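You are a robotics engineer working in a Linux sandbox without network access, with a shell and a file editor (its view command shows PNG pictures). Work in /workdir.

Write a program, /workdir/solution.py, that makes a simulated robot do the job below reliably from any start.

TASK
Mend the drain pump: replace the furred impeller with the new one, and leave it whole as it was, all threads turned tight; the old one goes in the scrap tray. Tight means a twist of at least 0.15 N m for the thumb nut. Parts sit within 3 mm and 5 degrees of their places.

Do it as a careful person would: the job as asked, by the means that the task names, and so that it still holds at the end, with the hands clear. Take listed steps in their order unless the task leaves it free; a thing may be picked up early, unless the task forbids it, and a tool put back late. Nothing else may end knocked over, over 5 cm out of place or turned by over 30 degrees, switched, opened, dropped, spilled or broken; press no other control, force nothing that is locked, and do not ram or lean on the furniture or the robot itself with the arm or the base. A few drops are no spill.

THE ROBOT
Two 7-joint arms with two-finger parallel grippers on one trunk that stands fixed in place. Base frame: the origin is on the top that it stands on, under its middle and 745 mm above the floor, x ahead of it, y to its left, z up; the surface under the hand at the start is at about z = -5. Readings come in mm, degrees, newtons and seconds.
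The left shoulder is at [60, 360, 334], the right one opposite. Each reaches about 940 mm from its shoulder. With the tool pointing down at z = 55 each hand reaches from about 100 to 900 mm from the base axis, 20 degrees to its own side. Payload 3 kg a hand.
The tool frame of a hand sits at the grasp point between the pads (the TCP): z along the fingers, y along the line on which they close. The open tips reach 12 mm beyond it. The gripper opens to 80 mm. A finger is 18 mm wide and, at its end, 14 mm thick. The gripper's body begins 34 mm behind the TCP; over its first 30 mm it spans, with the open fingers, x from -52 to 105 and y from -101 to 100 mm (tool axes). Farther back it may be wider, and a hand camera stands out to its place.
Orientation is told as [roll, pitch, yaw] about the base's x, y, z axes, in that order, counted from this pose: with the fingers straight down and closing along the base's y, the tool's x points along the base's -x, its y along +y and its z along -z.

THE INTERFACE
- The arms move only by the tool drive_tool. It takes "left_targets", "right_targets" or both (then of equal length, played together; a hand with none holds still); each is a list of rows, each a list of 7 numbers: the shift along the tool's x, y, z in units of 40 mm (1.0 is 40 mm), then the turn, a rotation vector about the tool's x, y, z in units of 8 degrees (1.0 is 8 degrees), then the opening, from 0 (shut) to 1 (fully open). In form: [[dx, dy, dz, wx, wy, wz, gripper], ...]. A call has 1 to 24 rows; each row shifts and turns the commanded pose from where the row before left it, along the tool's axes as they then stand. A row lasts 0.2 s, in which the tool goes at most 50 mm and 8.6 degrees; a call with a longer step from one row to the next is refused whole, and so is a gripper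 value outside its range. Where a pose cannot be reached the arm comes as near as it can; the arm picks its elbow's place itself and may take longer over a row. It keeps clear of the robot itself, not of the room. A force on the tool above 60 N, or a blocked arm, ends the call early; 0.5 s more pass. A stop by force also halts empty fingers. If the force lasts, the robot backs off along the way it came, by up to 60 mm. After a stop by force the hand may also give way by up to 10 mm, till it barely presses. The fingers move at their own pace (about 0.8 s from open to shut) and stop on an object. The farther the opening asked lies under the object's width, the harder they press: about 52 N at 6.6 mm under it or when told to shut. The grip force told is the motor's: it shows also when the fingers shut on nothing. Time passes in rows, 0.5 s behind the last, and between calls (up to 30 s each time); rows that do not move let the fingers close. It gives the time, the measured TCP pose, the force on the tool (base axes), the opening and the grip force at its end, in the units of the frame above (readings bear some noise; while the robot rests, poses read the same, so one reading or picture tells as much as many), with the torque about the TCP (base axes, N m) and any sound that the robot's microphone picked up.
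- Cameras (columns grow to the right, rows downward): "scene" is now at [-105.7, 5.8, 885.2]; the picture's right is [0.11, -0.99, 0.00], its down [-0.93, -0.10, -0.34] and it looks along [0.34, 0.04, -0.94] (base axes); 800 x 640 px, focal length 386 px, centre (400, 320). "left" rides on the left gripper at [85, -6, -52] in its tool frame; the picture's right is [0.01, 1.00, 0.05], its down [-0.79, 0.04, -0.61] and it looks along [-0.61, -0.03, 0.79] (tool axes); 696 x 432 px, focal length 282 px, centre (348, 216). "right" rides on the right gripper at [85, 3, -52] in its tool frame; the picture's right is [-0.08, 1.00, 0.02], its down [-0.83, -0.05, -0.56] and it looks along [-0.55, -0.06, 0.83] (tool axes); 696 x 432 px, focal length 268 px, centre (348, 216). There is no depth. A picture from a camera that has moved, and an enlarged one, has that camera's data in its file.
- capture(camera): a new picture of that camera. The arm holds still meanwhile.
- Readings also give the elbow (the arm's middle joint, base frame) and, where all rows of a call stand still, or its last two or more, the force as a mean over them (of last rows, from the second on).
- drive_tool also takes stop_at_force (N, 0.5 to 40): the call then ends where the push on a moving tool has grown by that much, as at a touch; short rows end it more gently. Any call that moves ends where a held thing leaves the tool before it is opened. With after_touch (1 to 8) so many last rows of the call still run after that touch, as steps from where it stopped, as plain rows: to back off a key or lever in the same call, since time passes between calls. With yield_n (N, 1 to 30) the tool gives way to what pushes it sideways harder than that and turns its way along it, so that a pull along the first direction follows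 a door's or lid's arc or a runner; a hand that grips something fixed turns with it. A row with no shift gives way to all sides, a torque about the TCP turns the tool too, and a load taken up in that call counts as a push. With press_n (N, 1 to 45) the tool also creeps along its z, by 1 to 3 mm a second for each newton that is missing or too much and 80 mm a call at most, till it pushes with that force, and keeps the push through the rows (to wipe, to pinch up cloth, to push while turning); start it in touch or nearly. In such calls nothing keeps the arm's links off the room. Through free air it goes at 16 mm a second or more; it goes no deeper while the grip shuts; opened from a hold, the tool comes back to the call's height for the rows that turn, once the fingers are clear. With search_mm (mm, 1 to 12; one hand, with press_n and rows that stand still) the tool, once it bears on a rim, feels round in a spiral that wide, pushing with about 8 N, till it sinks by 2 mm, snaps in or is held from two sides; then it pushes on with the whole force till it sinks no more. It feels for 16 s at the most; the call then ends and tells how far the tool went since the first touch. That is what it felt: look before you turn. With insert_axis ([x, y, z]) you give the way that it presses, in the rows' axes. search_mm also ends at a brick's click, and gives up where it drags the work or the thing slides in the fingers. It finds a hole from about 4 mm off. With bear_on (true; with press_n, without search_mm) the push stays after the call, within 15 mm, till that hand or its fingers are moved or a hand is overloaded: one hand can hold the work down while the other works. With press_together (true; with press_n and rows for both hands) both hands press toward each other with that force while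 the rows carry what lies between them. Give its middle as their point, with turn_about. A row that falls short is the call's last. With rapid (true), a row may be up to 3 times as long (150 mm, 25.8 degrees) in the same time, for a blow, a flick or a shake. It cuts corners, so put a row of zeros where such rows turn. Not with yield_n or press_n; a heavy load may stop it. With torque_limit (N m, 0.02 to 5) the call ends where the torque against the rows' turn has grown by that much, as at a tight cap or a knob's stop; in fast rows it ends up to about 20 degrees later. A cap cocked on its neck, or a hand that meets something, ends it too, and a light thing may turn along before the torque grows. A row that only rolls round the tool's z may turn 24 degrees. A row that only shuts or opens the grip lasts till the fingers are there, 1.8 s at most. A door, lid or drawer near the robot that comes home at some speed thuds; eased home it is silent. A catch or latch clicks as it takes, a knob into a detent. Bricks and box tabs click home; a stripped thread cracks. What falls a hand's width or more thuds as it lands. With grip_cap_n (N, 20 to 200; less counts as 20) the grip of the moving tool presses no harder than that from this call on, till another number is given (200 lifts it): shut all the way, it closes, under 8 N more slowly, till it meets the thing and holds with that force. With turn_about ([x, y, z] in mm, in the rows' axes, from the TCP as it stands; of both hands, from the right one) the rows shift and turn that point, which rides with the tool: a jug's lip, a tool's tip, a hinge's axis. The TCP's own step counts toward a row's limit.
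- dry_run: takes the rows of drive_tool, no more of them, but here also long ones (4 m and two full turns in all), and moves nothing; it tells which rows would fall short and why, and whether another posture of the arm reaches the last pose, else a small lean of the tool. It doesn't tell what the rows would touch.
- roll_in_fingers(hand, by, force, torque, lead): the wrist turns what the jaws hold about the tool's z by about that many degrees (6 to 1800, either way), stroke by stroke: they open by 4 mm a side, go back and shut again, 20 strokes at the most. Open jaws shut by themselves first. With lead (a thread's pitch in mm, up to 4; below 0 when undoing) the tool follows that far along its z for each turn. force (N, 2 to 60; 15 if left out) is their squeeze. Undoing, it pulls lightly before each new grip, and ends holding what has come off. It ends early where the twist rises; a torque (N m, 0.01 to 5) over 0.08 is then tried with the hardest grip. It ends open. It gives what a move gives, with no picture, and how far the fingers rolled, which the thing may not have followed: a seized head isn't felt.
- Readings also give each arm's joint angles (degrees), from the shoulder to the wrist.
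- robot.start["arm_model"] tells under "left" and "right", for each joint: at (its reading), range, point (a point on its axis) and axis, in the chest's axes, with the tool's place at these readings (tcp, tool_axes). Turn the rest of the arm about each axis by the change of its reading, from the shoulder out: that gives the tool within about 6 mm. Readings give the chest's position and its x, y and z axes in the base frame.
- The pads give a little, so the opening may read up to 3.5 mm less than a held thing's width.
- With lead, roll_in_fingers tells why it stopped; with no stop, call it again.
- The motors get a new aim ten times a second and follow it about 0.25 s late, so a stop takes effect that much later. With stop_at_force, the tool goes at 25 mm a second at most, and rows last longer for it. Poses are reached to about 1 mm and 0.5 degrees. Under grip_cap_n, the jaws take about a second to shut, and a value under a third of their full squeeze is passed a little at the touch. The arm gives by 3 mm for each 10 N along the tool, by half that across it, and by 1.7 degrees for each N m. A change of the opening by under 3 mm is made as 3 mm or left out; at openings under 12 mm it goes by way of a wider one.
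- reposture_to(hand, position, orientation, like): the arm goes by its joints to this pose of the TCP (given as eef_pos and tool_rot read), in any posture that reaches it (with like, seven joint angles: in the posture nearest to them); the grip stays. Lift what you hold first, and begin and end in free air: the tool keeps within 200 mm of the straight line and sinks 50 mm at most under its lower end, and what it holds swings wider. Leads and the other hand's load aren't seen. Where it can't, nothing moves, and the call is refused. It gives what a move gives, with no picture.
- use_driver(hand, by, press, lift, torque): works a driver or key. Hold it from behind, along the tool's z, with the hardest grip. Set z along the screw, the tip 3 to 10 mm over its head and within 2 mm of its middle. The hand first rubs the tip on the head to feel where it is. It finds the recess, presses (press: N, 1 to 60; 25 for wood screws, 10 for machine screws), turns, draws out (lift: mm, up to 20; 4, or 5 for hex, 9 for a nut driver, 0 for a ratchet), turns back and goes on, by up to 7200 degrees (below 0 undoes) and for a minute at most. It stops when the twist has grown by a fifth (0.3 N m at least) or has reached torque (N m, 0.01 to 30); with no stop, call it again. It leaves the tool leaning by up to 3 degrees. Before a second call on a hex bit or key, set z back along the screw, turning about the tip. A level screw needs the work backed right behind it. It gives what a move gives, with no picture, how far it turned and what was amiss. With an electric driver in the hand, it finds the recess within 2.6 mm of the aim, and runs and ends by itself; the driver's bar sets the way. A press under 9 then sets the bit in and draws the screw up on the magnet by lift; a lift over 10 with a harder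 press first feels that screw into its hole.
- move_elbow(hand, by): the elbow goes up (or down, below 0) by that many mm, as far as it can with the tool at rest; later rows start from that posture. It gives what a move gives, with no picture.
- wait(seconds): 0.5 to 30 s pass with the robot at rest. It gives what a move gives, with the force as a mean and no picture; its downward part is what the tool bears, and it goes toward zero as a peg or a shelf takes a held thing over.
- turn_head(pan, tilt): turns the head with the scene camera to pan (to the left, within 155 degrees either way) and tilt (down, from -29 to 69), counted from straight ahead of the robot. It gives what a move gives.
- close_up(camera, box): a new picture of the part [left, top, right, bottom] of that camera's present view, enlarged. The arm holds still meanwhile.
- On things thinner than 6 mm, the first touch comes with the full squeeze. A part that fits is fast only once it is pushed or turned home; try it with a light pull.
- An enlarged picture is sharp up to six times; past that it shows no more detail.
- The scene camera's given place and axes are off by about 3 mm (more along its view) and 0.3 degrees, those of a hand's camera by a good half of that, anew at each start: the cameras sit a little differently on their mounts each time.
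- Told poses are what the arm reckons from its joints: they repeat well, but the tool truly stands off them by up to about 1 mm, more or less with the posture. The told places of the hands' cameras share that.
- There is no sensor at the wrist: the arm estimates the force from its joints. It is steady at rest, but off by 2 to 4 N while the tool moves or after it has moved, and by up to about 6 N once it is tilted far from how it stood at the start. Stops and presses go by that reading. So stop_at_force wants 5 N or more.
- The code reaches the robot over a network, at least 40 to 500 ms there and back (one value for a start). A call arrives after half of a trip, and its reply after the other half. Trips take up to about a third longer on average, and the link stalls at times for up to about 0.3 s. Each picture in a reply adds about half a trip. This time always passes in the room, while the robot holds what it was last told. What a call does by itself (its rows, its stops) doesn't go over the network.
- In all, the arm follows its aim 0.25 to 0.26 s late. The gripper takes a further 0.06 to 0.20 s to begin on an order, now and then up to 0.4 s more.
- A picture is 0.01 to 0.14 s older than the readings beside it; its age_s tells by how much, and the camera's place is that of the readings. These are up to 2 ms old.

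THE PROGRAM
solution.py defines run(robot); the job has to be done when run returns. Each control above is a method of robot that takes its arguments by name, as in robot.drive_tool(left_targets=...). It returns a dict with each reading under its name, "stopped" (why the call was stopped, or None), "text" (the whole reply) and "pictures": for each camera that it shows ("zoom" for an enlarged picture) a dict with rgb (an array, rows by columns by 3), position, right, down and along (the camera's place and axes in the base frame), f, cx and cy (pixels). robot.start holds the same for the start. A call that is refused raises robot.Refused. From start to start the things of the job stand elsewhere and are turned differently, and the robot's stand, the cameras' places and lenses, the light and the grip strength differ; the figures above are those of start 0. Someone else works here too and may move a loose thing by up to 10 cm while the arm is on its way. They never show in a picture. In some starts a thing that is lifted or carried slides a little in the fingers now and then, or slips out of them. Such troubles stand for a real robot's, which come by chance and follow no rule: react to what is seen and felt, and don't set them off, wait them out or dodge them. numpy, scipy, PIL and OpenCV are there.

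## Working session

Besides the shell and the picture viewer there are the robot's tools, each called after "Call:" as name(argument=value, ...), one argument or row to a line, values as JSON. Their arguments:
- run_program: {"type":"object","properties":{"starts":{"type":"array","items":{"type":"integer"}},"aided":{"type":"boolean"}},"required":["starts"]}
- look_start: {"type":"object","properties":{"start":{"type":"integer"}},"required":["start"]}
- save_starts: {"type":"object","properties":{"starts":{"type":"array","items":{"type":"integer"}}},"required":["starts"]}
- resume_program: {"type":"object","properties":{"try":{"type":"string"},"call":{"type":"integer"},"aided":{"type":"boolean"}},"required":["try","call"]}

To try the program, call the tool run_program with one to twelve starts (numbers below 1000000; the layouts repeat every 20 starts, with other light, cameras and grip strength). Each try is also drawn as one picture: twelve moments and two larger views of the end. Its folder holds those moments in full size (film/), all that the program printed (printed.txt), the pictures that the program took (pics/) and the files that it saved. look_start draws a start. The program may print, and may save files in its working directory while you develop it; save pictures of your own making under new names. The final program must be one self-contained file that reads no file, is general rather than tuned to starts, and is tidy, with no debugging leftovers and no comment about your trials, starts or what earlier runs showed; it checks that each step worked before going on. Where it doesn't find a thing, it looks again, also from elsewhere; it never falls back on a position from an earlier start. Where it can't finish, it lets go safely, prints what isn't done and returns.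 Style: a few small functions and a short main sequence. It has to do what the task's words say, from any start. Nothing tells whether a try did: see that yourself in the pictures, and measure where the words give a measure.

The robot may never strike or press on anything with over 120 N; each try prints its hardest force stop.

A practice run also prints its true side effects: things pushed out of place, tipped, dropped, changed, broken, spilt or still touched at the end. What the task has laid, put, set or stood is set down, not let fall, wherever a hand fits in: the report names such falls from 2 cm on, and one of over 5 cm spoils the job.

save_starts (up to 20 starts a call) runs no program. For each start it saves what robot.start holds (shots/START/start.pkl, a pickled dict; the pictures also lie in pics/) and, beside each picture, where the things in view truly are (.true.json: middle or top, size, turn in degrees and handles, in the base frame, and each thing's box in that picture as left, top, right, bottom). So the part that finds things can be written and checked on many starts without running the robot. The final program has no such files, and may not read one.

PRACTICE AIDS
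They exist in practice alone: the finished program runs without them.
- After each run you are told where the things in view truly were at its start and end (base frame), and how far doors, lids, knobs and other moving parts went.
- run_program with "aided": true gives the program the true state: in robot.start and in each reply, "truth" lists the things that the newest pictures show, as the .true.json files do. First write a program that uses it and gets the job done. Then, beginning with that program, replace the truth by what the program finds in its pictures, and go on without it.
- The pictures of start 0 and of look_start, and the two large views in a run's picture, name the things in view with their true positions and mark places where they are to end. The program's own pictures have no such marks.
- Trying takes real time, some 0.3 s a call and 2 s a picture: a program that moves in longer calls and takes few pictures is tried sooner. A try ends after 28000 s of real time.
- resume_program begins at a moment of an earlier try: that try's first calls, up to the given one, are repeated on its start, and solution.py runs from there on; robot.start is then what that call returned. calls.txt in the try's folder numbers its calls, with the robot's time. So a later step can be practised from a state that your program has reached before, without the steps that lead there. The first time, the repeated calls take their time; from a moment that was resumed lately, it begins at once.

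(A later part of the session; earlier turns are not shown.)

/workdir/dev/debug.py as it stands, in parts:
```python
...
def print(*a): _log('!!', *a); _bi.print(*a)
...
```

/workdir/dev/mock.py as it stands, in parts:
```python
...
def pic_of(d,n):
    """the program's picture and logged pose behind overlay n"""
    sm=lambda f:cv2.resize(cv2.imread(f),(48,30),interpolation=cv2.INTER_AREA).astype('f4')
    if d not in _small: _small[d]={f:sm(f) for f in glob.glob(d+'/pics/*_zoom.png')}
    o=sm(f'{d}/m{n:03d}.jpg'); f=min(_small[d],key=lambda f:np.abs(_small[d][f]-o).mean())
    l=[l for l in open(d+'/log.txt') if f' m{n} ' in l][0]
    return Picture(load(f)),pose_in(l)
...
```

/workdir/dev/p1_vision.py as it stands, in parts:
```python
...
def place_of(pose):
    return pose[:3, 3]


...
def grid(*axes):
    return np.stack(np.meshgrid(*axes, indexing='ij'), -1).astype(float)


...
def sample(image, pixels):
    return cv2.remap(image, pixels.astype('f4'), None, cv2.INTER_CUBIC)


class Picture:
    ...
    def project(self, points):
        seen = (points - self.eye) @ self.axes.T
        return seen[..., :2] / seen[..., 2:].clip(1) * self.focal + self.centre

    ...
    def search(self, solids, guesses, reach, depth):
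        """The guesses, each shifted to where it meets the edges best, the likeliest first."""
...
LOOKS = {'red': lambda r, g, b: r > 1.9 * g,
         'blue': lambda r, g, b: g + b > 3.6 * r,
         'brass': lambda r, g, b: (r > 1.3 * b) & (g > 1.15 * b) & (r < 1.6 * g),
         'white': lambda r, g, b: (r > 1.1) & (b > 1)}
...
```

```bash
cd /workdir/dev; cat p3_job.py
```

```text
# ---------------------------------------------------------------- the loose parts

ROUND = 30
LEANS = (0, 24, -24, 44, 58)
SPARE_OPENING = 11
BODY_POINTS, HAND_POINTS = points_of(GRIPPER_BODY), points_of(GRIPPER_BODY + fingers(0))


class Part:
    """A loose part: its shape, how it is gripped, where it is and where it sits in the pump.

    travel is its way along shaft or studs, and rests are the pitches and spins in which it can lie.
    A pinch is a width and the height where it has that width, at every pinch_turn; the TCP goes grip_rise higher.
    """

    def __init__(self, name, look, size, seat):
        self.name, self.look, self.seat = name, look, seat
        self.solids = [solid.scaled(size) for solid in self.solids]
        self.pinches, self.travel = np.array(self.pinches) * size, self.travel * size
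        self.points = points_of(self.solids)
        self.middle = np.array([0, 0, self.points[:, 2].max() / 2])
        self.radius = norm(self.points - self.middle, axis=1).max()
        self.pose, self.lost_at = seat, None

    @property
    def pinch(self):
        return self.pinches[0 if tilt_of(self.pose) < 120 else -1]

    @property
    def centre(self):
        return carried(self.pose, self.middle)

    def lose(self, place):
        self.pose, self.lost_at = None, place

    def height(self):
        return self.pose[2, 3] - self.seat[2, 3]

    def is_engaged(self):
        """Whether it is on its shaft or studs, all the way down or not."""
        x, y, z = place_of(inv(self.seat) @ self.pose)
        return np.hypot(x, y) < 3 and -3 < z < self.travel and tilt_of(self.pose) < 10

    def is_home(self):
        turned = wrapped(yaw_of(self.pose) - yaw_of(self.seat), self.symmetry)
        return self.is_engaged() and self.height() < 1.5 and abs(turned) < 45

    def seatings(self, hold):
        return [self.seat @ frame(yaw=yaw) @ hold for yaw in range(0, 360, self.symmetry)]

    def ways_to_lie(self, spot, step):
        poses = []
        for pitch, spin in self.rests:
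            lying = frame(pitch=pitch) @ frame(*-self.middle, yaw=spin)
            lying = above(lying, -lowest(lying, self.points))
            poses += [frame(*spot, yaw=yaw) @ lying for yaw in range(0, 360 if pitch % 180 else self.symmetry, step)]
        return poses

    def grasps(self, leans):
        """Hand poses that pinch it on a level line, each with a cost."""
        (width, height), points = self.pinch, carried(self.pose, self.points)
        lines = [(abs(wrapped(yaw, self.pinch_turn)), self.pose @ frame(z=height, yaw=yaw)) for yaw in range(0, 360, 15)]
        for (skew, line), lean in itertools.product(lines, leans):
            grasp = above(upright(line), self.grip_rise + 2.6 * (lean != 0)) @ frame(pitch=lean)
            grasp = above(grasp, max(0, points[:, 2].min() + 1.8 - lowest(grasp, HAND_POINTS)))
            if skew < 20 and abs(line[2, 1]) < 0.3:
                if is_clear(GRIPPER_BODY + fingers(width + SPARE_OPENING), [grasp], points, 0):
                    yield 20 * skew + 4 * abs(lean) + 6000 * line[2, 1] ** 2, grasp

    def tilt_when_held(self, hold, lean):
        return tilt_of(frame(pitch=lean) @ inv(hold))

    def landings(self, hold, spots, leans):
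        """Hand poses that bring it down on the spots, each with a cost."""
        for lean in leans:
            hanging = frame(pitch=lean) @ inv(hold)
            x, y, _ = carried(hanging, self.middle)
            z = min(lowest(hanging, self.points), lowest(frame(pitch=lean), HAND_POINTS))
            for (cost, spot), yaw in itertools.product(spots, range(0, 360, 30)):
                yield cost + 4 * abs(lean), [spot @ frame(yaw=yaw) @ frame(-x, -y, -z, pitch=lean)]


class Nut(Part):
    solids, symmetry, travel = NUT, ROUND, 11.5
    pinches, pinch_turn, grip_rise = [(22.4, 8.5)], 15, 6.5
    rests = [(pitch, 0) for pitch in range(0, 181, 15)]


class Impeller(Part):
    solids, symmetry, travel = IMPELLER, 60, 15.5
    pinches, pinch_turn, grip_rise = [(38.3, 8.5)], 60, 7
    rests = [(0, 0), (40, 0), (40, 20), (40, 40), (98, 0), (157, 0), (180, 0)]


class Housing(Part):
    solids, symmetry, travel = HOUSING, 360, 41
    pinches, pinch_turn, grip_rise = [(25.2, 40), (54.8, 12)], 15, 4.5
    rests = [(0, 0), (90, 24), (90, -24), (90, 132), (90, -132), (180, 0)]


# ---------------------------------------------------------------- the bench: what is where, and the ways between

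SURE = 0.58
HOVER = frame(z=35)
LEAFLET = box((0, 1), (-232, 232), (0, 350), pitch=36)
TRAY = box((-60, 60), (-50, 50), (0, 25))
MOTOR = [box((-70, 55), (-70, 70), (-FLANGE_HEIGHT, -58)), box((-28, 58), (-28, 28), (-58, -6)),
         cylinder(28, -6, 0), box((-7, 7), (-56, 56), (-6, 0)), *(cylinder(2.3, 0, 41, y=y) for y in STUDS)]
PUMP_BULK = box((-32, 60), (-32, 32), (-58, 30))
HEAD_POST = box((-60, 95), (-45, 45), (45, 140))


def likeness(pose, other):
    marks = np.array([WRIST, (40, 0, 0)])
    return max(0, 120 - norm(carried(pose, marks) - carried(other, marks)))


class Bench:
    """Knows where things are, and moves the hands among them."""

    def __init__(self, robot):
        self.robot, self.hands = robot, [Hand(robot, 'right'), Hand(robot, 'left')]
        self.hand = self.main_hand = self.hands[0]
        self.held = self.hold = self.pump = self.tray = self.leaflet = self.first_overview = None
        self.table, self.size, self.scene_error = 0, 1, np.zeros(3)
        self.parts, self.chosen, self.shunned = [], [], []

    def others(self, but):
        return [part for part in self.parts if part not in (but, self.held) and part.pose is not None]

    def obstacles(self, but=None):
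        sheet = grid(0, np.linspace(-1, 1, 40), np.linspace(-1, 1, 30)).reshape(-1, 3) * LEAFLET.half
        return np.concatenate([carried(self.leaflet @ LEAFLET.pose, sheet), carried(self.pump, points_of(MOTOR)),
                               carried(self.tray, points_of([TRAY])),
                               *(carried(part.pose, part.points) for part in self.others(but))])

    def moving_solids(self):
        load = [solid.moved(inv(self.hold)) for solid in self.held.solids] if self.held else []
        return GRIPPER_BODY + fingers(self.hand.gap) + load

    def route(self, start, goal):
        """Up, across at the least height that clears everything, and down."""
        if np.abs(self.hand.coordinates(goal) - self.hand.coordinates(start))[[0, 1, 3, 4, 5]].max() < 5:
            return [goal]
        solids, cloud = self.moving_solids(), self.obstacles()
        for level in np.arange(self.table + 60 - points_of(solids)[:, 2].min(), SAFE_HEIGHT, 20):
            up, down = (above(pose, max(0, level - pose[2, 3])) for pose in (start, goal))
            if is_clear(solids, self.hand.track(up, down, 20), cloud, 18):
                break
        return [up] * int(level > start[2, 3]) + [down] * int(level > goal[2, 3]) + [goal]

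    def travel(self, goal):
        """Follows the route, feeling its way where that passes close to something."""
        for pose in self.route(self.hand.aim, goal):
            if is_clear(self.moving_solids(), self.hand.track(self.hand.aim, pose, 20)[1:], self.obstacles(), 12):
                self.hand.move(pose)
            elif self.hand.move(pose, step=4, stop_at_force=10):
                raise Trouble('the hand met something on its way')

    def withdraw(self):
        if self.parts and self.hand.posture is None:
            self.travel(self.hand.over_bench)

    def rest(self):
        """Takes the arms out of each other's way and out of the head's view."""
        self.withdraw()
        for hand in self.hands:
            hand.take_posture(hand.out_of_the_way, RESTING)

    def get_ready(self):
        """Brings the hand over the bench, with the elbow up."""
        self.withdraw()
        self.hand.take_posture(self.hand.over_bench, READY)

    def use(self, hand):
        if hand is not self.hand:
            self.rest()
            self.hand = hand
        if hand.posture is RESTING or (abs(hand.reading('joint angles')[2]) > 40 and not self.held):
            self.get_ready()
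        if hand.camera_error is None:
            hand.calibrate()

    def can_visit(self, poses):
        """Whether the arm gets to the poses with some play, and away again; if need be by way of its ready posture."""
        stops = [self.hand.aim]
        for pose in poses:
            stops += self.route(stops[-1], pose @ HOVER) + [pose, frame(x=-10) @ pose @ HOVER]
        if self.hand.can_reach(stops + self.route(stops[-1], self.hand.over_bench)):
            return True
        if self.hand.posture is READY:
            return False
        self.get_ready()
        return self.can_visit(poses)

    def is_in_sight(self, point, pose):
        screens = [HEAD_POST] + [PUMP_BULK.moved(self.pump)] * int(point[2] < self.table + 35)
        return not any(screen.hides(point[None], carried(pose, CAMERA))[0] for screen in screens)

    def choose(self, options, part=None, hands=None, margins=(14, 3)):
        """The handiest of the options, each a cost and some hand poses, that a hand can reach with room to spare."""
        def roomy(hand, margin):
            costs = [cost + sum(map(hand.awkwardness, poses)) + 200 * (hand is not self.main_hand)
                     + sum(3 * likeness(poses[0], pose) for pose in self.shunned) for cost, poses in options]
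            for index in np.argsort(costs)[:np.isfinite(costs).sum()]:
                poses = options[index][1]
                way = poses + [above(pose @ HOVER, rise) for pose in poses for rise in (-15, 15, 45)]
                if is_clear(tips, way, cloud, 1.5 if part else margin) and is_clear(GRIPPER_BODY, way, cloud, margin):
                    yield costs[index], poses

        options, cloud = list(options), self.obstacles(but=part)
        gaps = [(self.hand.gap if self.held else part.pinch[0]) + SPARE_OPENING] if part else [0, 40, 80]
        tips = [solid for gap in gaps for solid in fingers(gap)]
        hands = [self.hand] if self.held else hands or self.hands
        for margin in margins:
            for hand in sorted(hands, key=lambda hand: next(roomy(hand, margin), [np.inf])[0]):
                for _, self.chosen in itertools.islice(roomy(hand, margin), 120):
                    self.use(hand)
                    if self.can_visit(self.chosen):
                        return self.chosen[0]
        return None

    def free_spots(self, part):
        """Poses on the table where the part can lie; the nearer to the pump and the roomier, the cheaper."""
        cloud = self.obstacles(but=part)
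        room = np.maximum(part.radius + 30, (1.5 * cloud[:, 2]).clip(0, 90))
        keep_off = [(np.zeros(2), 200), (self.hands[0].shoulder, 370), (self.hands[1].shoulder, 240)]
        if isinstance(part, Housing):
            keep_off += [(place_of(thing)[:2], 135) for thing in [self.tray, self.parts[-1].pose] if thing is not None]
        for spot in grid(np.arange(190, 560, 30), np.arange(-390, 450, 30)).reshape(-1, 2):
            gaps = norm(spot - cloud[:, :2], axis=1)
            lack = max(0, (room - gaps).max(), *(distance - norm(spot - middle) for middle, distance in keep_off))
            if gaps.min() > part.radius + 5 and lack < 50:
                yield norm(spot - place_of(self.pump)[:2]) + 20 * lack, frame(*spot, self.table)

    def tray_spots(self):
        return [(3 * np.hypot(x, y), self.tray @ frame(x, y, 4)) for x in (0, -22, 22) for y in (0, -15, 15)]

    # ------------------------------------------------------------ looking

    def overview(self, pan=0, point=(290, 0, 0), width=1150):
        self.rest()
        self.robot.turn_head(pan=pan, tilt=66)
        view = Picture(self.robot.capture(camera='scene')['pictures']['scene'])
        return Picture(enlarged(self.robot, 'scene', view, np.array(point), width), self.scene_error)

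    def spots(self, picture, look, height, radius):
        """The middles of the patches with that look, off the leaflet; those most like a disc of that size first."""
        sheet, found = LEAFLET.moved(self.leaflet), []
        for outline in patches(picture, look, height, self.first_overview if look == 'white' else None):
            middle, reach = cv2.minEnclosingCircle(outline)
            spot, radii = np.r_[middle, height], np.array([reach, np.sqrt(cv2.contourArea(outline) / np.pi)])
            if reach < radius + 50 and not sheet.hides((2 * spot - picture.eye)[None], picture.eye)[0]:
                found.append((norm(radii - radius), spot))
        return cheapest_first(found)

    def survey(self):
        """Finds leaflet, tray and pump from the head."""
        for pan in (0, 20, -20):
            picture = self.overview(pan)
            self.leaflet, self.tray = leaflet_foot(picture), tray_in(picture, self.table)
            if self.leaflet is None or self.tray is None:
                continue
            for a, b in itertools.combinations(self.spots(picture, 'brass', 100, 11), 2):
                if 55 < norm(a - b) < 115:
                    middle = (a + b) / 2 - [0, 0, 42]
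                    guesses = [frame(*middle, yaw=yaw) for yaw in range(0, 360, 6)]
                    pump, score = self.overview(pan, middle, 250).match(CLOSED_PUMP, guesses, 24, 24)
                    ray = place_of(pump) - picture.eye
                    self.pump = frame(*ray * (middle[2] - pump[2, 3]) / ray[2]) @ upright(pump)
                    if score > 0.45:
                        return
        raise Trouble('the head camera does not show pump, tray and leaflet')

    def measure_pump(self):
        """Two views from the hand give the pump's place and size, and with them the table's height."""
        eyes, rays, poses = [], [], [self.pump]
        middle = place_of(self.pump) + [-10, 0, 25]
        self.use(self.main_hand)
        self.hand.grip(80)
        for aside in (-50, 50):
            self.travel(frame(*middle + [10, aside, 85], yaw=10))
            picture = self.hand.picture(middle, 230)
            pose, score = picture.match(CLOSED_PUMP, [self.pump @ frame(yaw=yaw) for yaw in range(0, 360, 4)], 24, 16)
            if score < SURE:
                raise Trouble('the hand camera does not make out the pump')
            eyes.append(picture.eye)
            rays.append(place_of(pose) - picture.eye)
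            poses.append(pose)
        self.size = norm(eyes[0] - eyes[1]) / norm(rays[0] - rays[1])
        is_outvoted = (inv(pose) @ sum(poses))[0, 0] < 0
        pump = frame(*np.mean(eyes, 0) + self.size * np.mean(rays, 0), yaw=yaw_of(pose) + 180 * is_outvoted)
        shift = place_of(pump) - place_of(self.pump)
        self.pump, self.table = pump, pump[2, 3] - FLANGE_HEIGHT * self.size
        self.scene_error = shift
        self.tray, self.leaflet = (frame(*shift[:2], self.table) @ pose for pose in (self.tray, self.leaflet))

    def view_from_above(self, point, heights=(65, 100, 150)):
        """Brings the hand's camera over a point; tells whether that could be done."""
        views = [(2 * (height + back), frame(*point, yaw=yaw) @ frame(-back, 0, height))
                 for height in heights for back in (0, 60) for yaw in range(0, 360, 30)]
        view = self.choose(((cost, [view]) for cost, view in views if self.is_in_sight(point, view)), margins=[14])
        if view is not None:
            self.travel(view)
            self.hand.grip(0 if self.held else 80)
        return view is not None

    def sees(self, part, guesses, reach, depth, sure=SURE):
        """Takes a close picture of the part; notes its pose if it is near one of the guesses."""
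        picture = self.hand.picture(carried(guesses[0], part.middle), 3.2 * (part.radius + reach) + 15)
        pose, score = picture.match(part.solids, guesses, reach, depth)
        if score > sure:
            part.pose = pose @ frame(yaw=yaw_of(inv(pose) @ guesses[0]) * (part.symmetry == ROUND))
        return score > sure

    def check(self, part):
        if not self.sees(part, [part.pose], 8, 8):
            raise Trouble(f'the {part.name} is not where it should be')

    def confirms(self, part):
        """Whether a new picture shows the part about where it is thought to be, whichever way it is turned."""
        return self.sees(part, [part.pose @ frame(yaw=yaw) for yaw in range(0, part.symmetry, 10)], 12, 8)

    def wide_views(self, part):
        """Pictures from the head, then from the hand: of where a small part got lost and where the head cannot see."""
        yield self.overview()
        for point in () if isinstance(part, Housing) else (part.lost_at, place_of(self.pump) + [80, 0, 0], (110, 0)):
            point = np.r_[point[:2], self.table + 36]
            if self.view_from_above(point, heights=(130, 180)):
                yield self.hand.picture(point, 600)

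    def is_by_pump(self, point, distance):
        return norm((point - place_of(self.pump))[:2]) < distance

    def whereabouts(self, part):
        """Where a lost part may stand: back on its seat, or where its colour shows on the table or on the pump."""
        floors = [self.table]
        if self.is_by_pump(part.lost_at, 130) and part.lost_at[2] > self.pump[2, 3]:
            floors += [self.pump[2, 3], self.pump[2, 3] + 36]
            yield from (place_of(above(part.seat, rise)) for rise in (0, part.travel))
        for picture in self.wide_views(part):
            for floor in floors:
                for spot in self.spots(picture, part.look, floor + part.middle[2], 0.85 * part.radius)[:4]:
                    if floor == self.table or self.is_by_pump(spot, 70):
                        yield spot - part.middle

    def find(self, part):
        """Looks at the part where it was, and for it if it is not there."""
        if part.pose is not None:
            if self.view_from_above(part.centre) and self.confirms(part):
                return
            part.lose(part.centre)
        twins = [other for other in self.others(but=part) if type(other) is type(part)]
        tried = [place_of(twin.pose) for twin in twins]
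        for spot in self.whereabouts(part):
            if all(norm(spot - other) > 12 for other in tried) and self.view_from_above(spot + part.middle, (100, 150)):
                if self.sees(part, part.ways_to_lie(spot, 8), 10 + part.radius / 3, 12) and self.confirms(part):
                    if all(norm(part.centre - twin.centre) > 10 for twin in twins):
                        return
                part.pose = None
                tried.append(spot)
        raise Trouble(f'the {part.name} is not to be seen')

    def find_tray(self):
        tray = None
        if self.view_from_above(place_of(self.tray), heights=(190, 240)):
            tray = tray_in(self.hand.picture(place_of(self.tray), 600), self.table)
        if tray is None:
            tray = tray_in(self.overview(), self.table)
        if tray is None:
            raise Trouble('the scrap tray is not to be seen')
        self.tray = tray


# ---------------------------------------------------------------- handling

PITCH, SNUG, TIGHT = 0.7, 0.17, 0.26
FIRM, GENTLE = 47, 15


def reach_round(bench, part, grasp):
    """Brings the open fingers down on either side of the part, looking again on the way."""
    if grasp is None:
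        raise Trouble(f'no hand has room to grip the {part.name}')
    hand, hold, lean = bench.hand, inv(part.pose) @ grasp, inv(upright(grasp)) @ grasp
    hand.grip(part.pinch[0] + SPARE_OPENING)
    bench.travel(grasp @ HOVER)
    bench.check(part)
    grasp = upright(part.pose @ hold) @ lean
    hand.move(grasp @ frame(z=28))
    if hand.move(grasp, step=4, stop_at_force=10):
        raise Trouble(f'the fingers met something by the {part.name}')
    bench.check(part)


def turn_nut(bench, nut, degrees, torque):
    """Some strokes on a nut that lies between the open fingers; tells why they ended."""
    hand = bench.hand
    hand.move(frame(*place_of(nut.pose), yaw=yaw_of(hand.aim)) @ frame(z=nut.pinch[1] + nut.grip_rise), step=2)
    why = hand.act('roll_in_fingers', by=degrees, force=30, lead=PITCH if degrees > 0 else -PITCH, torque=torque)
    hand.opening = 0 if 'come off' in why else hand.gap
    bench.check(nut)
    return why


def pick(bench, part, grasp):
    """Takes the part up, unscrewing it or drawing it off if need be."""
    reach_round(bench, part, grasp)
    hand, is_engaged = bench.hand, part.is_engaged()
    if is_engaged and isinstance(part, Nut):
        if not any('come off' in turn_nut(bench, part, -1800, 1) for _ in range(8)):
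            raise Trouble('the thumb nut does not come off')
    hand.grip(0)
    if abs(hand.gap + 1.2 - part.pinch[0]) > 3:
        raise Trouble(f'the fingers did not close squarely on the {part.name}')
    hold = inv(part.pose) @ hand.pose
    if is_engaged and not hand.creep(part.travel + 1 - part.height(), FIRM):
        raise Trouble(f'the {part.name} is stuck')
    bench.held, bench.hold = part, hold
    hand.move(hand.aim @ frame(z=15), step=4)


def sees_hold(bench):
    """Looks at how the part now lies in the fingers."""
    part, hand = bench.held, bench.hand
    guesses = [hand.pose @ frame(pitch=pitch, yaw=yaw) @ inv(bench.hold)
               for pitch in (0, -6, 6, -14, 14, -24, 24) for yaw in (0, -6, 6)]
    if hand.gap < 3:
        raise Trouble(f'the {part.name} has left the fingers')
    part.pose = guesses[0]
    is_seen = bench.sees(part, guesses, 8, 10, sure=0.5)
    bench.hold = inv(part.pose) @ hand.pose
    return is_seen


def release(bench):
    hand, bench.held = bench.hand, None
    hand.grip(hand.gap + SPARE_OPENING)
    hand.move(hand.aim @ HOVER, step=15)


def set_down(bench, spots, leans=None):
    """Sets the held part down on one of the spots; as upright as can be, unless leans are given."""
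    part, hand = bench.held, bench.hand
    sees_hold(bench)
    leans = leans or [min(LEANS, key=lambda lean: part.tilt_when_held(bench.hold, lean))]
    landing = bench.choose(part.landings(bench.hold, spots, leans), part)
    if landing is None:
        raise Trouble(f'the hand cannot set the {part.name} down there')
    bench.travel(above(landing, 35))
    is_touching = hand.feel_down(min(42, lowest(hand.aim, BODY_POINTS) - bench.table - 2))
    sees_hold(bench)
    if is_touching and hand.pose[2, 3] > landing[2, 3] + 12:
        raise Trouble(f'the {part.name} met something on its way down')
    release(bench)
    if tilt_of(part.pose) > 10:
        part.lose(part.centre)
    bench.find(part)


def line_up(bench, target):
    """Brings the held part to the target, by sight."""
    part = bench.held
    bench.travel(above(target, 12) @ bench.hold)
    for _ in range(4):
        if not sees_hold(bench) or tilt_of(bench.hold) > 15:
            raise Trouble(f'the {part.name} does not lie well in the fingers')
        errors = carried(part.pose, part.points) - carried(target, part.points)
        if norm(errors[:, :2], axis=1).max() < 0.5 and np.abs(errors[:, 2]).max() < 3:
            return
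        bench.hand.move(target @ bench.hold, step=8)


def recover(bench):
    """After a mishap: sets down what is still held, lets go and backs off."""
    if bench.held and bench.hand.gap > 3:
        with suppress(Trouble):
            if bench.hand.creep(bench.held.travel + 10, FIRM):
                return set_down(bench, bench.free_spots(bench.held))
    hand, part = bench.hand, bench.held
    with suppress(Trouble):
        if part:
            part.lose(place_of(hand.pose))
        if part and hand.gap > 3:
            hand.feel_down(hand.aim[2, 3] - bench.table)
            part.pose = hand.pose @ inv(bench.hold)
    for lean in (0, 5, 5):
        with suppress(Trouble):
            hand.move(frame(*place_of(hand.aim), pitch=lean) @ frame(*-place_of(hand.aim)) @ hand.aim)
            return release(bench)


# ---------------------------------------------------------------- the steps of the repair

def get_to_know(bench):
    bench.survey()
    bench.measure_pump()
    size, pump = bench.size, bench.pump
    bench.parts = [*(Nut('thumb nut', 'brass', size, pump @ frame(0, y * size, EAR_HEIGHT * size)) for y in STUDS),
                   Housing('housing', 'white', size, pump),
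                   Impeller('furred impeller', 'brass', size, above(pump, IMPELLER_GAP * size)),
                   Impeller('new impeller', 'blue', size, above(pump, IMPELLER_GAP * size))]


def spot_spare(bench, impeller):
    """Makes sure that the spare is there, so that nothing gets laid on it."""
    bench.first_overview = bench.overview()
    spots = bench.spots(bench.first_overview, impeller.look, bench.table + 10, 0.85 * impeller.radius)
    if spots:
        impeller.pose = frame(*spots[0][:2], bench.table)
    else:
        impeller.lose(place_of(bench.tray))
        bench.find(impeller)


def lay_aside(bench, part):
    """Stands a part on a free spot; one that has fallen over is turned up as far as the hand can lean each time."""
    def tilt_left(grasp):
        return min(part.tilt_when_held(inv(part.pose) @ grasp, lean) for lean in LEANS)

    bench.find(part)
    for _ in range(4):
        options = [(cost + 40 * max(5, tilt_left(grasp)), [grasp]) for cost, grasp in
                   part.grasps([0] if part.is_engaged() else LEANS[:4]) if bench.is_in_sight(part.centre, grasp)]
        pick(bench, part, bench.choose(options, part))
        set_down(bench, bench.free_spots(part))
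        if tilt_of(part.pose) < 10:
            return
    raise Trouble(f'the {part.name} does not stand upright')


def take_squarely(bench, part, hand, destinations=lambda hold: [[]]):
    """Takes an upright part from straight above, first laying it somewhere better if need be."""
    for _ in range(3):
        bench.find(part)
        options = [(cost, [grasp, *destination]) for cost, grasp in part.grasps([0])
                   for destination in destinations(inv(upright(part.pose)) @ grasp)
                   if tilt_of(part.pose) < 10 and cost < 250 and bench.is_in_sight(part.centre, grasp)]
        grasp = bench.choose(options, part, [hand], [3 if part.is_engaged() else 10])
        if grasp is not None:
            return pick(bench, part, grasp)
        lay_aside(bench, part)
    raise Trouble(f'the {part.name} cannot be taken squarely')


def scrap(bench, impeller):
    if bench.choose(impeller.landings(frame(z=15), bench.tray_spots(), LEANS[:3]), impeller) is None:
        bench.find_tray()
        raise Trouble('no hand reaches the scrap tray')
    take_squarely(bench, impeller, bench.hand)
    bench.find_tray()
    set_down(bench, bench.tray_spots(), LEANS[:3])
    bench.find_tray()
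    if TRAY.moved(bench.tray).distance(impeller.centre) > 0:
        raise Trouble('the furred impeller is not in the tray')


def put_on(bench, part):
    """Sets a part on its shaft or studs, still holding it."""
    hand = bench.main_hand
    take_squarely(bench, part, hand, lambda hold: [[seating] for seating in part.seatings(hold)])
    sees_hold(bench)
    seating = bench.choose([(0, [seating]) for seating in part.seatings(bench.hold)], part)
    if seating is None:
        raise Trouble(f'the hand cannot bring the {part.name} to its seat')
    line_up(bench, above(seating @ inv(bench.hold), part.travel + 5))
    hand.feel_down(part.travel + 9)
    sees_hold(bench)
    if part.height() > part.travel - 2.5:
        hand.feel_for_hole()
        sees_hold(bench)
    if not part.is_engaged():
        raise Trouble(f'the {part.name} does not go on')


def fit_impeller(bench, impeller):
    """Pushes the impeller onto its shaft in the grip, then home by its hub with the shut fingers."""
    put_on(bench, impeller)
    hand = bench.hand
    hand.creep(-impeller.height() - 2, FIRM)
    sees_hold(bench)
    release(bench)
    bench.check(impeller)
    hand.grip(0)
    hand.move(frame(*place_of(impeller.pose) + [0, 0, 38], yaw=yaw_of(hand.aim)), step=4)
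    hand.creep(-impeller.height() - 8, FIRM)
    hand.move(above(hand.aim, 10))
    bench.find(impeller)
    if not impeller.is_home():
        raise Trouble('the new impeller is not home')


def fit_housing(bench, housing):
    put_on(bench, housing)
    bench.hand.creep(-housing.height() - 2, GENTLE)
    sees_hold(bench)
    release(bench)
    bench.find(housing)
    if not housing.is_home():
        raise Trouble('the housing is not down on its seat')


def fit_nut(bench, nut):
    put_on(bench, nut)
    release(bench)
    reach_round(bench, nut, bench.choose([(cost, [grasp]) for cost, grasp in nut.grasps([0])], nut))
    if not any('torque asked for' in turn_nut(bench, nut, 900, SNUG) for _ in range(6)):
        raise Trouble('the thumb nut does not get tight')
    if not nut.is_home():
        raise Trouble('the thumb nut sticks above the housing')
    turn_nut(bench, nut, 60, TIGHT)
    release(bench)


def persist(bench, step, *arguments):
    """Does a step, beginning it anew with a free hand, and in another way, whenever something goes wrong."""
    bench.shunned = []
    for _ in range(6):
        try:
            step(bench, *arguments)
            return True
        except Trouble as trouble:
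            print(f'{step.__name__}: {trouble}')
            bench.shunned += bench.chosen[:1]
            recover(bench)
    return False


def run(robot):
    bench = Bench(robot)
    if not persist(bench, get_to_know):
        return print('Not done: the whole repair.')
    first_nut, second_nut, housing, old, new = bench.parts
    steps = [(spot_spare, new), (lay_aside, first_nut), (lay_aside, second_nut), (lay_aside, housing), (scrap, old),
             (fit_impeller, new), (fit_housing, housing), (fit_nut, first_nut), (fit_nut, second_nut)]
    for step, part in itertools.dropwhile(lambda step: persist(bench, *step), steps):
        print(f'Not done: {step.__name__}, {part.name}.')
    persist(bench, Bench.rest)
```

```bash
cd /workdir/dev; cat debug.py; echo ------; cat x_drop.py; echo ------; cat ed.py; echo ------; cat lg.py; echo -----; cat mock.py; echo ----; cat t8.py; echo ---; cat t10.py; echo ---; cat sl.sh dl.sh
```

```text
# ======================= practice instrumentation (not part of the final program)
import time as _time, traceback as _tb, builtins as _bi, pickle as _pk
_S = dict(t=0, n=0, truth=[], calls=0, t0=_time.time())
def _f(v, d=1): return '[' + ' '.join(f'{x:.{d}f}' for x in np.ravel(v)) + ']'
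def _p(T): return _f(place_of(T)) + f'y{yaw_of(T):.1f}t{tilt_of(T):.1f}'
def _log(*a):
    with open('log.txt', 'a') as f: _bi.print(f"{_S['calls']}|{_S['t']:.0f}", *a, file=f)
def print(*a): _log('!!', *a); _bi.print(*a)
class _Spy:
    def __init__(s, r):
        s._r = r; s.start = r.start; s.Refused = r.Refused
        if not {'left', 'right'} <= set(r.start.get('pictures') or ()):
            s.start = dict(r.wait(seconds=0.5)); s.start['pictures'] = {c: r.capture(camera=c)['pictures'][c] for c in ('left', 'right')}
    def __getattr__(s, k):
        def call(**kw):
            try: r = getattr(s._r, k)(**kw)
            except s.Refused as e: _log('REFUSED', k, str(e)[:200]); raise
            finally: _S['calls'] += 1
            _S['t'] = r.get('time_s', _S['t'])
            if k in ('close_up', 'capture'): _S['truth'] = r.get('truth') or []; return r
            if k == 'dry_run':
                if not r['text'].startswith('every'): _log('  dry', r['text'][:130].replace('\n', ' '))
                return r
            h = kw.get('hand') or ('left' if 'left_targets' in kw else 'right')
            o = {a: b for a, b in kw.items() if a in ('stop_at_force', 'press_n', 'search_mm', 'by', 'torque_limit')}
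            _log('   ' if not (o or r['stopped']) else ' *', k[:5], h[0], o or '', _f(r[h + '_eef_pos']), _f(r[h + '_tool_rot']), 'F' + _f(r[h + '_ft_force'], 0),
                 'Tz', r[h + '_ft_torque'][2], 'gap', r[h + '_finger_gap'], 'j' + _f(r[h + '_joint angles'], 0), (r['stopped'] or '').split(';')[0][:70], r.get('fingers rolled', ''),
                 *[l[:200] for l in r['text'].split('\n') if 'reach' in l or 'sound' in l or 'heard' in l])
            return r
        return call
_match = Picture.match
def _m(s, solids, guesses, *a, **k):
    t = _time.time(); pose, sc = _match(s, solids, guesses, *a, **k); _S['n'] += 1
    im = s.rgb.astype('u1')[..., ::-1].copy()
    for u, v in s.project(s.outline(solids, pose)[0]).clip(-99, 2000): cv2.circle(im, (int(u * 16), int(v * 16)), 14, (0, 255, 0), -1, cv2.LINE_AA, 4)
    cv2.putText(im, f'{sc:.2f}', (600, 24), 0, .8, (0, 255, 255), 2); cv2.imwrite(f"m{_S['n']:03d}.jpg", im)
    T = sorted([t for t in _S['truth'] if 'centre' in t], key=lambda t: norm(np.array(t['centre']) - place_of(pose) - [0, 0, 10]))[:1]
    _log(f" m{_S['n']}", _S.pop('who', len(solids)), f'{sc:.2f}', _p(pose), 'd' + _f(place_of(pose) - place_of(guesses[0])), *[f"TRUE {t['name'][:7]}{_f(t['centre'], 0)}t{t['tilt']}" for t in T])
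    return pose, sc
Picture.match = _m
_sees = Bench.sees
def _se(s, part, *a, **k): _S['who'] = part.name[:7] + ('(held)' if s.held is part else ''); return _sees(s, part, *a, **k)
Bench.sees = _se
_persist = persist
def persist(bench, step, *a):
    _log('==', step.__name__, *[x.name + ' seat ' + _p(x.seat) for x in a], f'k={bench.size:.4f} table={bench.table:.1f} real={_time.time() - _S["t0"]:.0f}')
    return _persist(bench, step, *a)
_run = run
def run(robot):
    try: _run(_Spy(robot)); _log('== END', f'real={_time.time() - _S["t0"]:.0f}')
    except Exception: _log('CRASH', _tb.format_exc()); _bi.print('CRASH', _tb.format_exc()[-300:])
------

# ---- practice only: let go of parts in mid-carry
_D = dict(left=0, bench=None, fit=False, d=0)
_persist2 = persist
def persist(bench, step, *a):
    if _D['bench'] is None: _D['rng'] = np.random.default_rng(int(bench.robot.start['pictures']['left']['rgb'].sum()))
    _D.update(bench=bench, left=1, fit=step.__name__.startswith('fit'), d=_D['rng'].uniform(3, 70))
    return _persist2(bench, step, *a)
_drive = Hand.drive
def _dr(s, track, **o):
    b = _D['bench']
    if b and b.held and _D['left'] and not o and len(track) > 2:
        fine = s.track(track[0], track[-1], 2, 1)
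        ds = np.array([norm((place_of(p) - place_of(b.held.seat))[:2]) for p in fine])
        hit = np.flatnonzero(ds < _D['d'] if _D['fit'] else ds > _D['d'])
        if len(hit):
            _D['left'] -= 1
            _drive(s, s.track(track[0], fine[hit[0]], 35)[:25])
            s.grip(s.gap + 8); _log(' * DROP', b.held.name, _f(place_of(inv(b.pump) @ s.pose), 0)); s.grip(0)
            raise Trouble('practice drop')
    return _drive(s, track, **o)
Hand.drive = _dr
------
def sub(f,a,b):
    s=open(f).read(); assert a in s,(f,a[:60]); open(f,'w').write(s.replace(a,b))
def between(f,a,b,new):
    s=open(f).read(); i=s.index(a); j=s.index(b,i) if b else len(s); open(f,'w').write(s[:i]+new+s[j:])
V,H,J='p1_vision.py','p2_hand.py','p3_job.py'
------
import sys,glob,re
# lg.py RUN [mode]  : summary of logs
for d in sorted(glob.glob(f'/workdir/runs/{sys.argv[1]}*'),key=lambda d:int(d.split('start')[-1])):
    try: L=open(d+'/log.txt').read().split('\n')
    except: print(d,'no log'); continue
    sc=[float(m[1]) for l in L if (m:=re.search(r' m\d+ .*? (\d\.\d\d) \[',l))]
    print(d.split('/')[-1],'low scores',sorted(sc)[:4],'dry',sum(' dry ' in l for l in L),'left',sum(' drive l' in l for l in L),'search',sum('search_mm' in l for l in L),[l for l in L if re.match(r'\d+.*(END|CRASH)',l)])
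    for l in L:
        if '!!' in l or 'REFUSED' in l or 'Error' in l: print('    ',l[:200])
-----
import sys,glob,re,pickle,os
from vt import *
from main import *
class R:
    Refused=Exception
    start=pickle.load(open('/workdir/shots/0/start.pkl','rb'))
    def dry_run(s,**k): return {'text':'every row is in reach'}
def pose_in(l):
    m=re.search(r'\[([^\]]*)\]y([-\d.]+)t',l); return frame(*map(float,m[1].split()),yaw=float(m[2]))
def bench_of(d):
    L=open(d+'/log.txt').read().split('\n'); b=Bench(R()); b.use=lambda h:setattr(b,'hand',h)
    l=[l for l in L if '== spot_spare' in l][0]; k=float(re.search(r'k=([\d.]+)',l)[1]); b.size=k
    b.pump=above(pose_in(l),-IMPELLER_GAP*k); b.pump=frame(*place_of(b.pump),yaw=wrapped(yaw_of(b.pump),180)); b.table=b.pump[2,3]-FLANGE_HEIGHT*k
    P=Picture(load(sorted(glob.glob(d+'/pics/*_zoom.png'))[0])); b.leaflet=above(leaflet_foot(P),b.table); b.tray=tray_in(P,b.table)
    b.survey=b.measure_pump=lambda:None; get_to_know(b); b.first=P
    T=[t for t in truth(int(d.split('start')[-1])) if t['name']=='new impeller'][0]; b.parts[-1].pose=frame(*T['centre'][:2],b.table)
    return b
def layouts():
    out={}
    for d in sorted(glob.glob('/workdir/runs/02[789]_start*')): out[int(d.split('start')[-1])%20]=d
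    return dict(sorted(out.items()))
_small={}
def pic_of(d,n):
    """the program's picture and logged pose behind overlay n"""
    sm=lambda f:cv2.resize(cv2.imread(f),(48,30),interpolation=cv2.INTER_AREA).astype('f4')
    if d not in _small: _small[d]={f:sm(f) for f in glob.glob(d+'/pics/*_zoom.png')}
    o=sm(f'{d}/m{n:03d}.jpg'); f=min(_small[d],key=lambda f:np.abs(_small[d][f]-o).mean())
    l=[l for l in open(d+'/log.txt') if f' m{n} ' in l][0]
    return Picture(load(f)),pose_in(l)
def show(P,solids,pose,mm=45,px=420,text=''):
    c=P.project(carried(pose,points_of(solids).mean(0))); s=px/(mm*P.pixels_per_mm(place_of(pose)))
    M=np.array([[s,0,px/2-s*c[0]],[0,s,px/2-s*c[1]]]); im=cv2.warpAffine(P.rgb,M,(px,px),flags=cv2.INTER_CUBIC).clip(0,255).astype('u1')
    dots(im,P.project(P.outline(solids,pose)[0])*s+M[:,2]); cv2.putText(im,text,(4,18),0,.6,(255,255,0),1); return im
----
from mock import *
import time
rng=np.random.default_rng(0)
def feasible(b,part):
    o=[(c,[g]) for c,g in part.grasps(LEANS[:4]) if b.is_in_sight(part.centre,g)]
    return b.choose(o,part,margins=[3])
for s,d in layouts().items():
    b=bench_of(d); new=b.parts[-1]; p0=place_of(new.pose).copy(); out=[]; n=[0,0]
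    ns=len(list(b.free_spots(b.parts[2])))
    sp=b.spots(b.first,'blue',b.table+10,18.5)[0]
    nut=b.parts[0]
    for i in range(14):
        a=rng.uniform(0,6.3); nut.pose=frame(*place_of(b.pump)[:2]+rng.uniform(40,150)*np.array([np.cos(a),np.sin(a)]),b.table); q=place_of(inv(b.pump)@nut.pose)
        if -40<q[0]<70 and abs(q[1])<40 or place_of(inv(b.leaflet)@nut.pose)[0]>-12: continue
        if -70<q[0]<55 and abs(q[1])<70: nut.pose=above(nut.pose,5.4)
        if norm(b.obstacles(nut)-nut.centre,axis=1).min()<12: continue
        n[0]+=1
        if feasible(b,nut) is None: out.append(('nut',*q[:2].round().astype(int).tolist()))
    for p in b.parts[:4]: p.pose=None
    for i in range(14):
        a=rng.uniform(0,6.3); new.pose=frame(*p0+rng.uniform(40,100)*np.array([np.cos(a),np.sin(a),0]),yaw=rng.uniform(0,60)); q=place_of(inv(b.pump)@new.pose)
        if norm((b.obstacles(new)-new.centre)[:,:2],axis=1).min()<25 or TRAY.moved(b.tray).distance(new.centre)==0 or np.abs(q[:2]).max()<70: continue
        n[1]+=1
        if feasible(b,new) is None: out.append(('imp',*place_of(new.pose)[:2].round().astype(int).tolist()))
    print(s,'spare err',round(norm((sp-p0)[:2])),'spots',ns,n,out,flush=True)
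---
from mock import *
for d in sorted(glob.glob('/workdir/runs/030*')+glob.glob('/workdir/runs/02[2789]*')):
    s=int(d.split('start')[-1])
    P=Picture(load(sorted(glob.glob(d+'/pics/*_zoom.png'))[0])); f=leaflet_foot(P)
    T=[t for t in truth(s) if t['name']=='leaflet'][0]; q=carried(inv(f),np.array(T['centre']))
    if norm(q[:2]-[102,0])>20: print(d,q.round(),place_of(f),round(yaw_of(f)))
---
#!/bin/bash
# sl.sh run from to : log lines by call number
awk -F'|' -v a=$2 -v b=$3 '$1+0>=a && $1+0<=b' /workdir/runs/$1/log.txt | sed -E 's/ Tz -?[0-9.]+//; s/drive //; s/ +/ /g; s/stopped in row [0-9]+ \([a-z]+ hand\)//; s/the force on the tool changed.*/TOUCH/; s/stop_at_force/saf/' | { if [ -z "$4" ]; then sed -E 's/ j\[[^]]*\]//'; else cat; fi; } | cut -c1-260
#!/bin/bash
# dl.sh run from to : matches and stops only, short
/workdir/dev/sl.sh $1 $2 $3 | grep -E " m[0-9]|DROP|TOUCH|!!|==|saf': 7" | awk '/ m[0-9]/{ if (match($0,/ -?[01]\.[0-9][0-9] \[/)) { s=substr($0,RSTART+1,4); if (s<0.5) {low++; next} } } { if (low) printf "(%d low) ", low; low=0; print}' | sed -E 's/ d\[[^]]*\]//; s/thumb n/N/g; s/\.[0-9]( |\]|t)/\1/g; s/ F\[.*//; s/^(.*)\|[0-9]+/\1/; s/ seat .*//'
```

```bash
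cd /workdir; ls; ls runs | tail -40; nproc; cat dev/t11.py
```

```text
dev
pics
runs
shots
solution.py
start0
tmp
024_start8
025_start3
025_start5
026_start0
027_start0
027_start1
027_start12
027_start4
028_start0
028_start10
028_start11
028_start14
028_start15
028_start2
028_start3
028_start5
028_start6
028_start7
028_start8
028_start9
029_start13
029_start16
029_start17
029_start18
029_start19
029_start20
029_start21
029_start22
029_start23
029_start24
029_start25
029_start27
030_start22
030_start23
030_start26
030_start28
030_start29
030_start30
030_start31
030_start32
2
from mock import *
import time
for s,ns in ((22,(35,29,13)),(30,(12,18,27,29)),(32,(38,)),(29,(12,))):
    d=f'/workdir/runs/030_start{s}'; b=bench_of(d); nut=b.parts[0]
    for n in ns:
        P,p=pic_of(d,n); t=time.time(); c=carried(p,nut.middle)
        q,sc=P.match(nut.solids,nut.ways_to_lie((*c[:2],b.table),8),14,12); print(s,n,f'{sc:.2f} t{tilt_of(q):.0f}',round(lowest(q,nut.points)-b.table,1),round(time.time()-t))
```

```bash
cd /workdir/dev; cat > t12.py <<'E'
from mock import *
# colour inside matched parts vs picture median
for d in sorted(glob.glob('/workdir/runs/030*'))+sorted(glob.glob('/workdir/runs/029_start2[23]')):
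    L=open(d+'/log.txt').read().split('\n'); out=[]
    for l in L:
        m=re.search(r' m(\d+) (thumb n|furred |new imp) (\d\.\d\d) \[([^\]]*)\]y([-\d.]+)t([\d.]+).*?(TRUE (.{7})\[([^\]]*)\].*)?$',l)
        if not m or float(m[3])<0.52: continue
        p=np.array(m[4].split(),float); ok=bool(m[7]) and m[8]==m[2] and norm(np.array(m[9].split(),float)-p)<16
        out.append((int(m[1]),m[2],float(m[3]),ok,float(m[6])))
    sel=[o for o in out if not o[3]][:8]+[o for o in out if o[3]][::9]
    for n,name,sc,ok,t in sel:
        P,p=pic_of(d,n); c=place_of(p)+[0,0,8*np.cos(np.radians(t))]
        pts=c+grid(np.linspace(-8,8,7),np.linspace(-8,8,7),0).reshape(-1,3)
        ins=sample(P.rgb,P.project(pts[None]))[0]; bg=np.median(P.rgb.reshape(-1,3),0)
        look='blue' if name=='new imp' else 'brass'
        print(d[-2:],n,name,sc,'OK ' if ok else 'BAD',np.median(ins,0).round(),bg.round(),round(LOOKS[look](*((ins+5)/(bg+5)).T).mean(),2))
E
cat p1_vision.py p2_hand.py p3_job.py > main.py; python3 t10.py; python3 t12.py 2>&1 | tail -120
```

```text
22 36 thumb n 0.61 BAD [31. 39. 23.] [67. 72. 68.] 0.31
22 41 thumb n 0.54 BAD [29. 32. 34.] [62. 66. 63.] 0.0
22 43 thumb n 0.54 BAD [50. 60. 66.] [83. 88. 92.] 0.0
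22 45 thumb n 0.54 BAD [29. 37. 37.] [62. 66. 63.] 0.0
22 46 thumb n 0.57 BAD [15. 18. 18.] [75. 87. 93.] 0.29
22 47 thumb n 0.52 BAD [ 99. 104. 101.] [83. 92. 92.] 0.0
22 50 thumb n 0.62 BAD [61. 76. 93.] [78. 91. 97.] 0.04
22 51 thumb n 0.63 BAD [60. 74. 91.] [69. 84. 98.] 0.2
22 5 thumb n 0.78 OK  [152. 134.  73.] [88. 91. 83.] 0.98
22 17 thumb n 0.73 OK  [167. 147.  82.] [82. 87. 81.] 0.92
22 30 thumb n 0.77 OK  [154. 138.  74.] [91. 96. 93.] 1.0
23 32 thumb n 0.72 BAD [149. 123.  75.] [127. 124. 117.] 0.96
23 33 thumb n 0.73 BAD [146. 122.  75.] [125. 123. 115.] 0.94
23 34 thumb n 0.73 BAD [101.  79.  47.] [147. 144. 136.] 0.96
23 35 thumb n 0.7 BAD [96. 77. 45.] [106. 102.  95.] 1.0
23 38 thumb n 0.68 BAD [143. 116.  71.] [137. 134. 128.] 0.94
23 39 thumb n 0.68 BAD [148. 121.  74.] [142. 139. 133.] 0.94
23 5 thumb n 0.71 OK  [141. 114.  70.] [104. 101.  92.] 0.92
23 20 thumb n 0.75 OK  [126. 101.  62.] [113. 102.  91.] 0.9
26 8 thumb n 0.76 OK  [153. 112.  57.] [91. 88. 88.] 0.96
28 28 thumb n 0.73 BAD [182. 153.  73.] [111. 115. 104.] 0.98
28 29 thumb n 0.71 BAD [177. 147.  68.] [109. 112. 101.] 0.96
28 30 thumb n 0.74 BAD [171. 142.  68.] [105. 109.  98.] 0.98
28 31 thumb n 0.73 BAD [172. 143.  68.] [104. 108.  97.] 0.98
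28 32 thumb n 0.7 BAD [175. 147.  70.] [108. 112. 101.] 0.98
28 33 thumb n 0.71 BAD [182. 150.  71.] [113. 116. 105.] 0.96
28 5 thumb n 0.71 OK  [151. 125.  61.] [82. 87. 75.] 0.96
28 16 thumb n 0.76 OK  [146. 120.  56.] [83. 85. 68.] 0.92
29 32 thumb n 0.54 BAD [35. 34. 30.] [72. 66. 57.] 0.0
29 46 thumb n 0.56 BAD [63. 60. 49.] [76. 77. 60.] 0.0
29 47 thumb n 0.59 BAD [76. 63. 19.] [73. 68. 58.] 0.61
29 48 thumb n 0.61 BAD [82. 68. 21.] [66. 65. 46.] 0.57
29 50 thumb n 0.52 BAD [57. 52. 42.] [74. 78. 61.] 0.02
29 51 thumb n 0.54 BAD [61. 59. 50.] [86. 81. 61.] 0.02
29 53 thumb n 0.52 BAD [124. 124. 132.] [167. 166. 154.] 0.0
29 56 thumb n 0.62 BAD [48. 46. 40.] [85. 80. 61.] 0.29
29 5 thumb n 0.74 OK  [171. 136.  89.] [125. 120. 103.] 0.9
29 17 thumb n 0.7 OK  [136.  99.  56.] [103.  98.  91.] 0.96
30 5 thumb n 0.71 OK  [135. 117.  57.] [119. 122. 113.] 0.96
30 18 thumb n 0.61 OK  [142. 121.  54.] [128. 137. 136.] 0.98
30 29 thumb n 0.62 OK  [133. 113.  50.] [121. 128. 126.] 0.98
31 35 thumb n 0.64 BAD [142. 118.  43.] [101. 104.  99.] 1.0
31 36 thumb n 0.63 BAD [145. 121.  46.] [104. 106. 101.] 1.0
31 37 thumb n 0.77 BAD [150. 128.  56.] [90. 91. 79.] 0.96
31 38 thumb n 0.69 BAD [128. 104.  42.] [46. 62. 47.] 0.61
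31 5 thumb n 0.75 OK  [134. 111.  46.] [92. 86. 78.] 0.96
31 16 thumb n 0.65 OK  [82. 68. 24.] [85. 83. 81.] 0.98
31 27 thumb n 0.76 OK  [133. 113.  47.] [118. 117. 110.] 0.94
32 46 thumb n 0.61 BAD [33. 33. 40.] [73. 69. 60.] 0.0
32 47 thumb n 0.66 BAD [43. 46. 49.] [86. 82. 70.] 0.0
32 50 thumb n 0.62 BAD [57. 55. 47.] [89. 86. 61.] 0.14
32 51 thumb n 0.55 BAD [49. 49. 46.] [76. 73. 47.] 0.0
32 52 thumb n 0.69 BAD [58. 64. 52.] [55. 56. 45.] 0.0
32 53 thumb n 0.68 BAD [59. 62. 50.] [54. 56. 45.] 0.0
32 55 thumb n 0.66 BAD [61. 68. 55.] [55. 56. 45.] 0.0
32 56 thumb n 0.63 BAD [62. 65. 53.] [52. 53. 42.] 0.0
32 5 thumb n 0.77 OK  [160. 138.  49.] [111. 109.  99.] 0.96
32 16 thumb n 0.57 OK  [152. 133.  45.] [100.  54.  41.] 0.55
32 27 thumb n 0.73 OK  [154. 131.  45.] [108. 102.  79.] 0.94
32 41 thumb n 0.75 OK  [124. 107.  37.] [82. 83. 74.] 0.98
22 29 thumb n 0.71 BAD [152. 131.  69.] [94. 99. 93.] 1.0
22 30 thumb n 0.77 BAD [148. 131.  72.] [94. 99. 95.] 0.98
22 31 thumb n 0.74 BAD [137. 120.  65.] [92. 97. 91.] 0.98
22 32 thumb n 0.74 BAD [137. 119.  67.] [104. 110. 101.] 0.98
22 33 thumb n 0.7 BAD [152. 133.  74.] [93. 96. 76.] 1.0
22 34 thumb n 0.68 BAD [145. 126.  69.] [90. 92. 73.] 1.0
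22 35 thumb n 0.67 BAD [130. 113.  59.] [87. 89. 71.] 0.98
22 38 thumb n 0.84 BAD [144. 128.  71.] [ 95. 101.  96.] 1.0
22 5 thumb n 0.78 OK  [141. 125.  68.] [81. 84. 77.] 0.98
22 14 thumb n 0.77 OK  [138. 120.  63.] [104. 108.  95.] 0.96
23 5 thumb n 0.77 OK  [135. 109.  67.] [100.  96.  88.] 0.96
23 14 thumb n 0.62 OK  [134. 110.  67.] [121. 112.  98.] 0.94
23 26 thumb n 0.78 OK  [148. 122.  75.] [135. 129. 122.] 0.96
```

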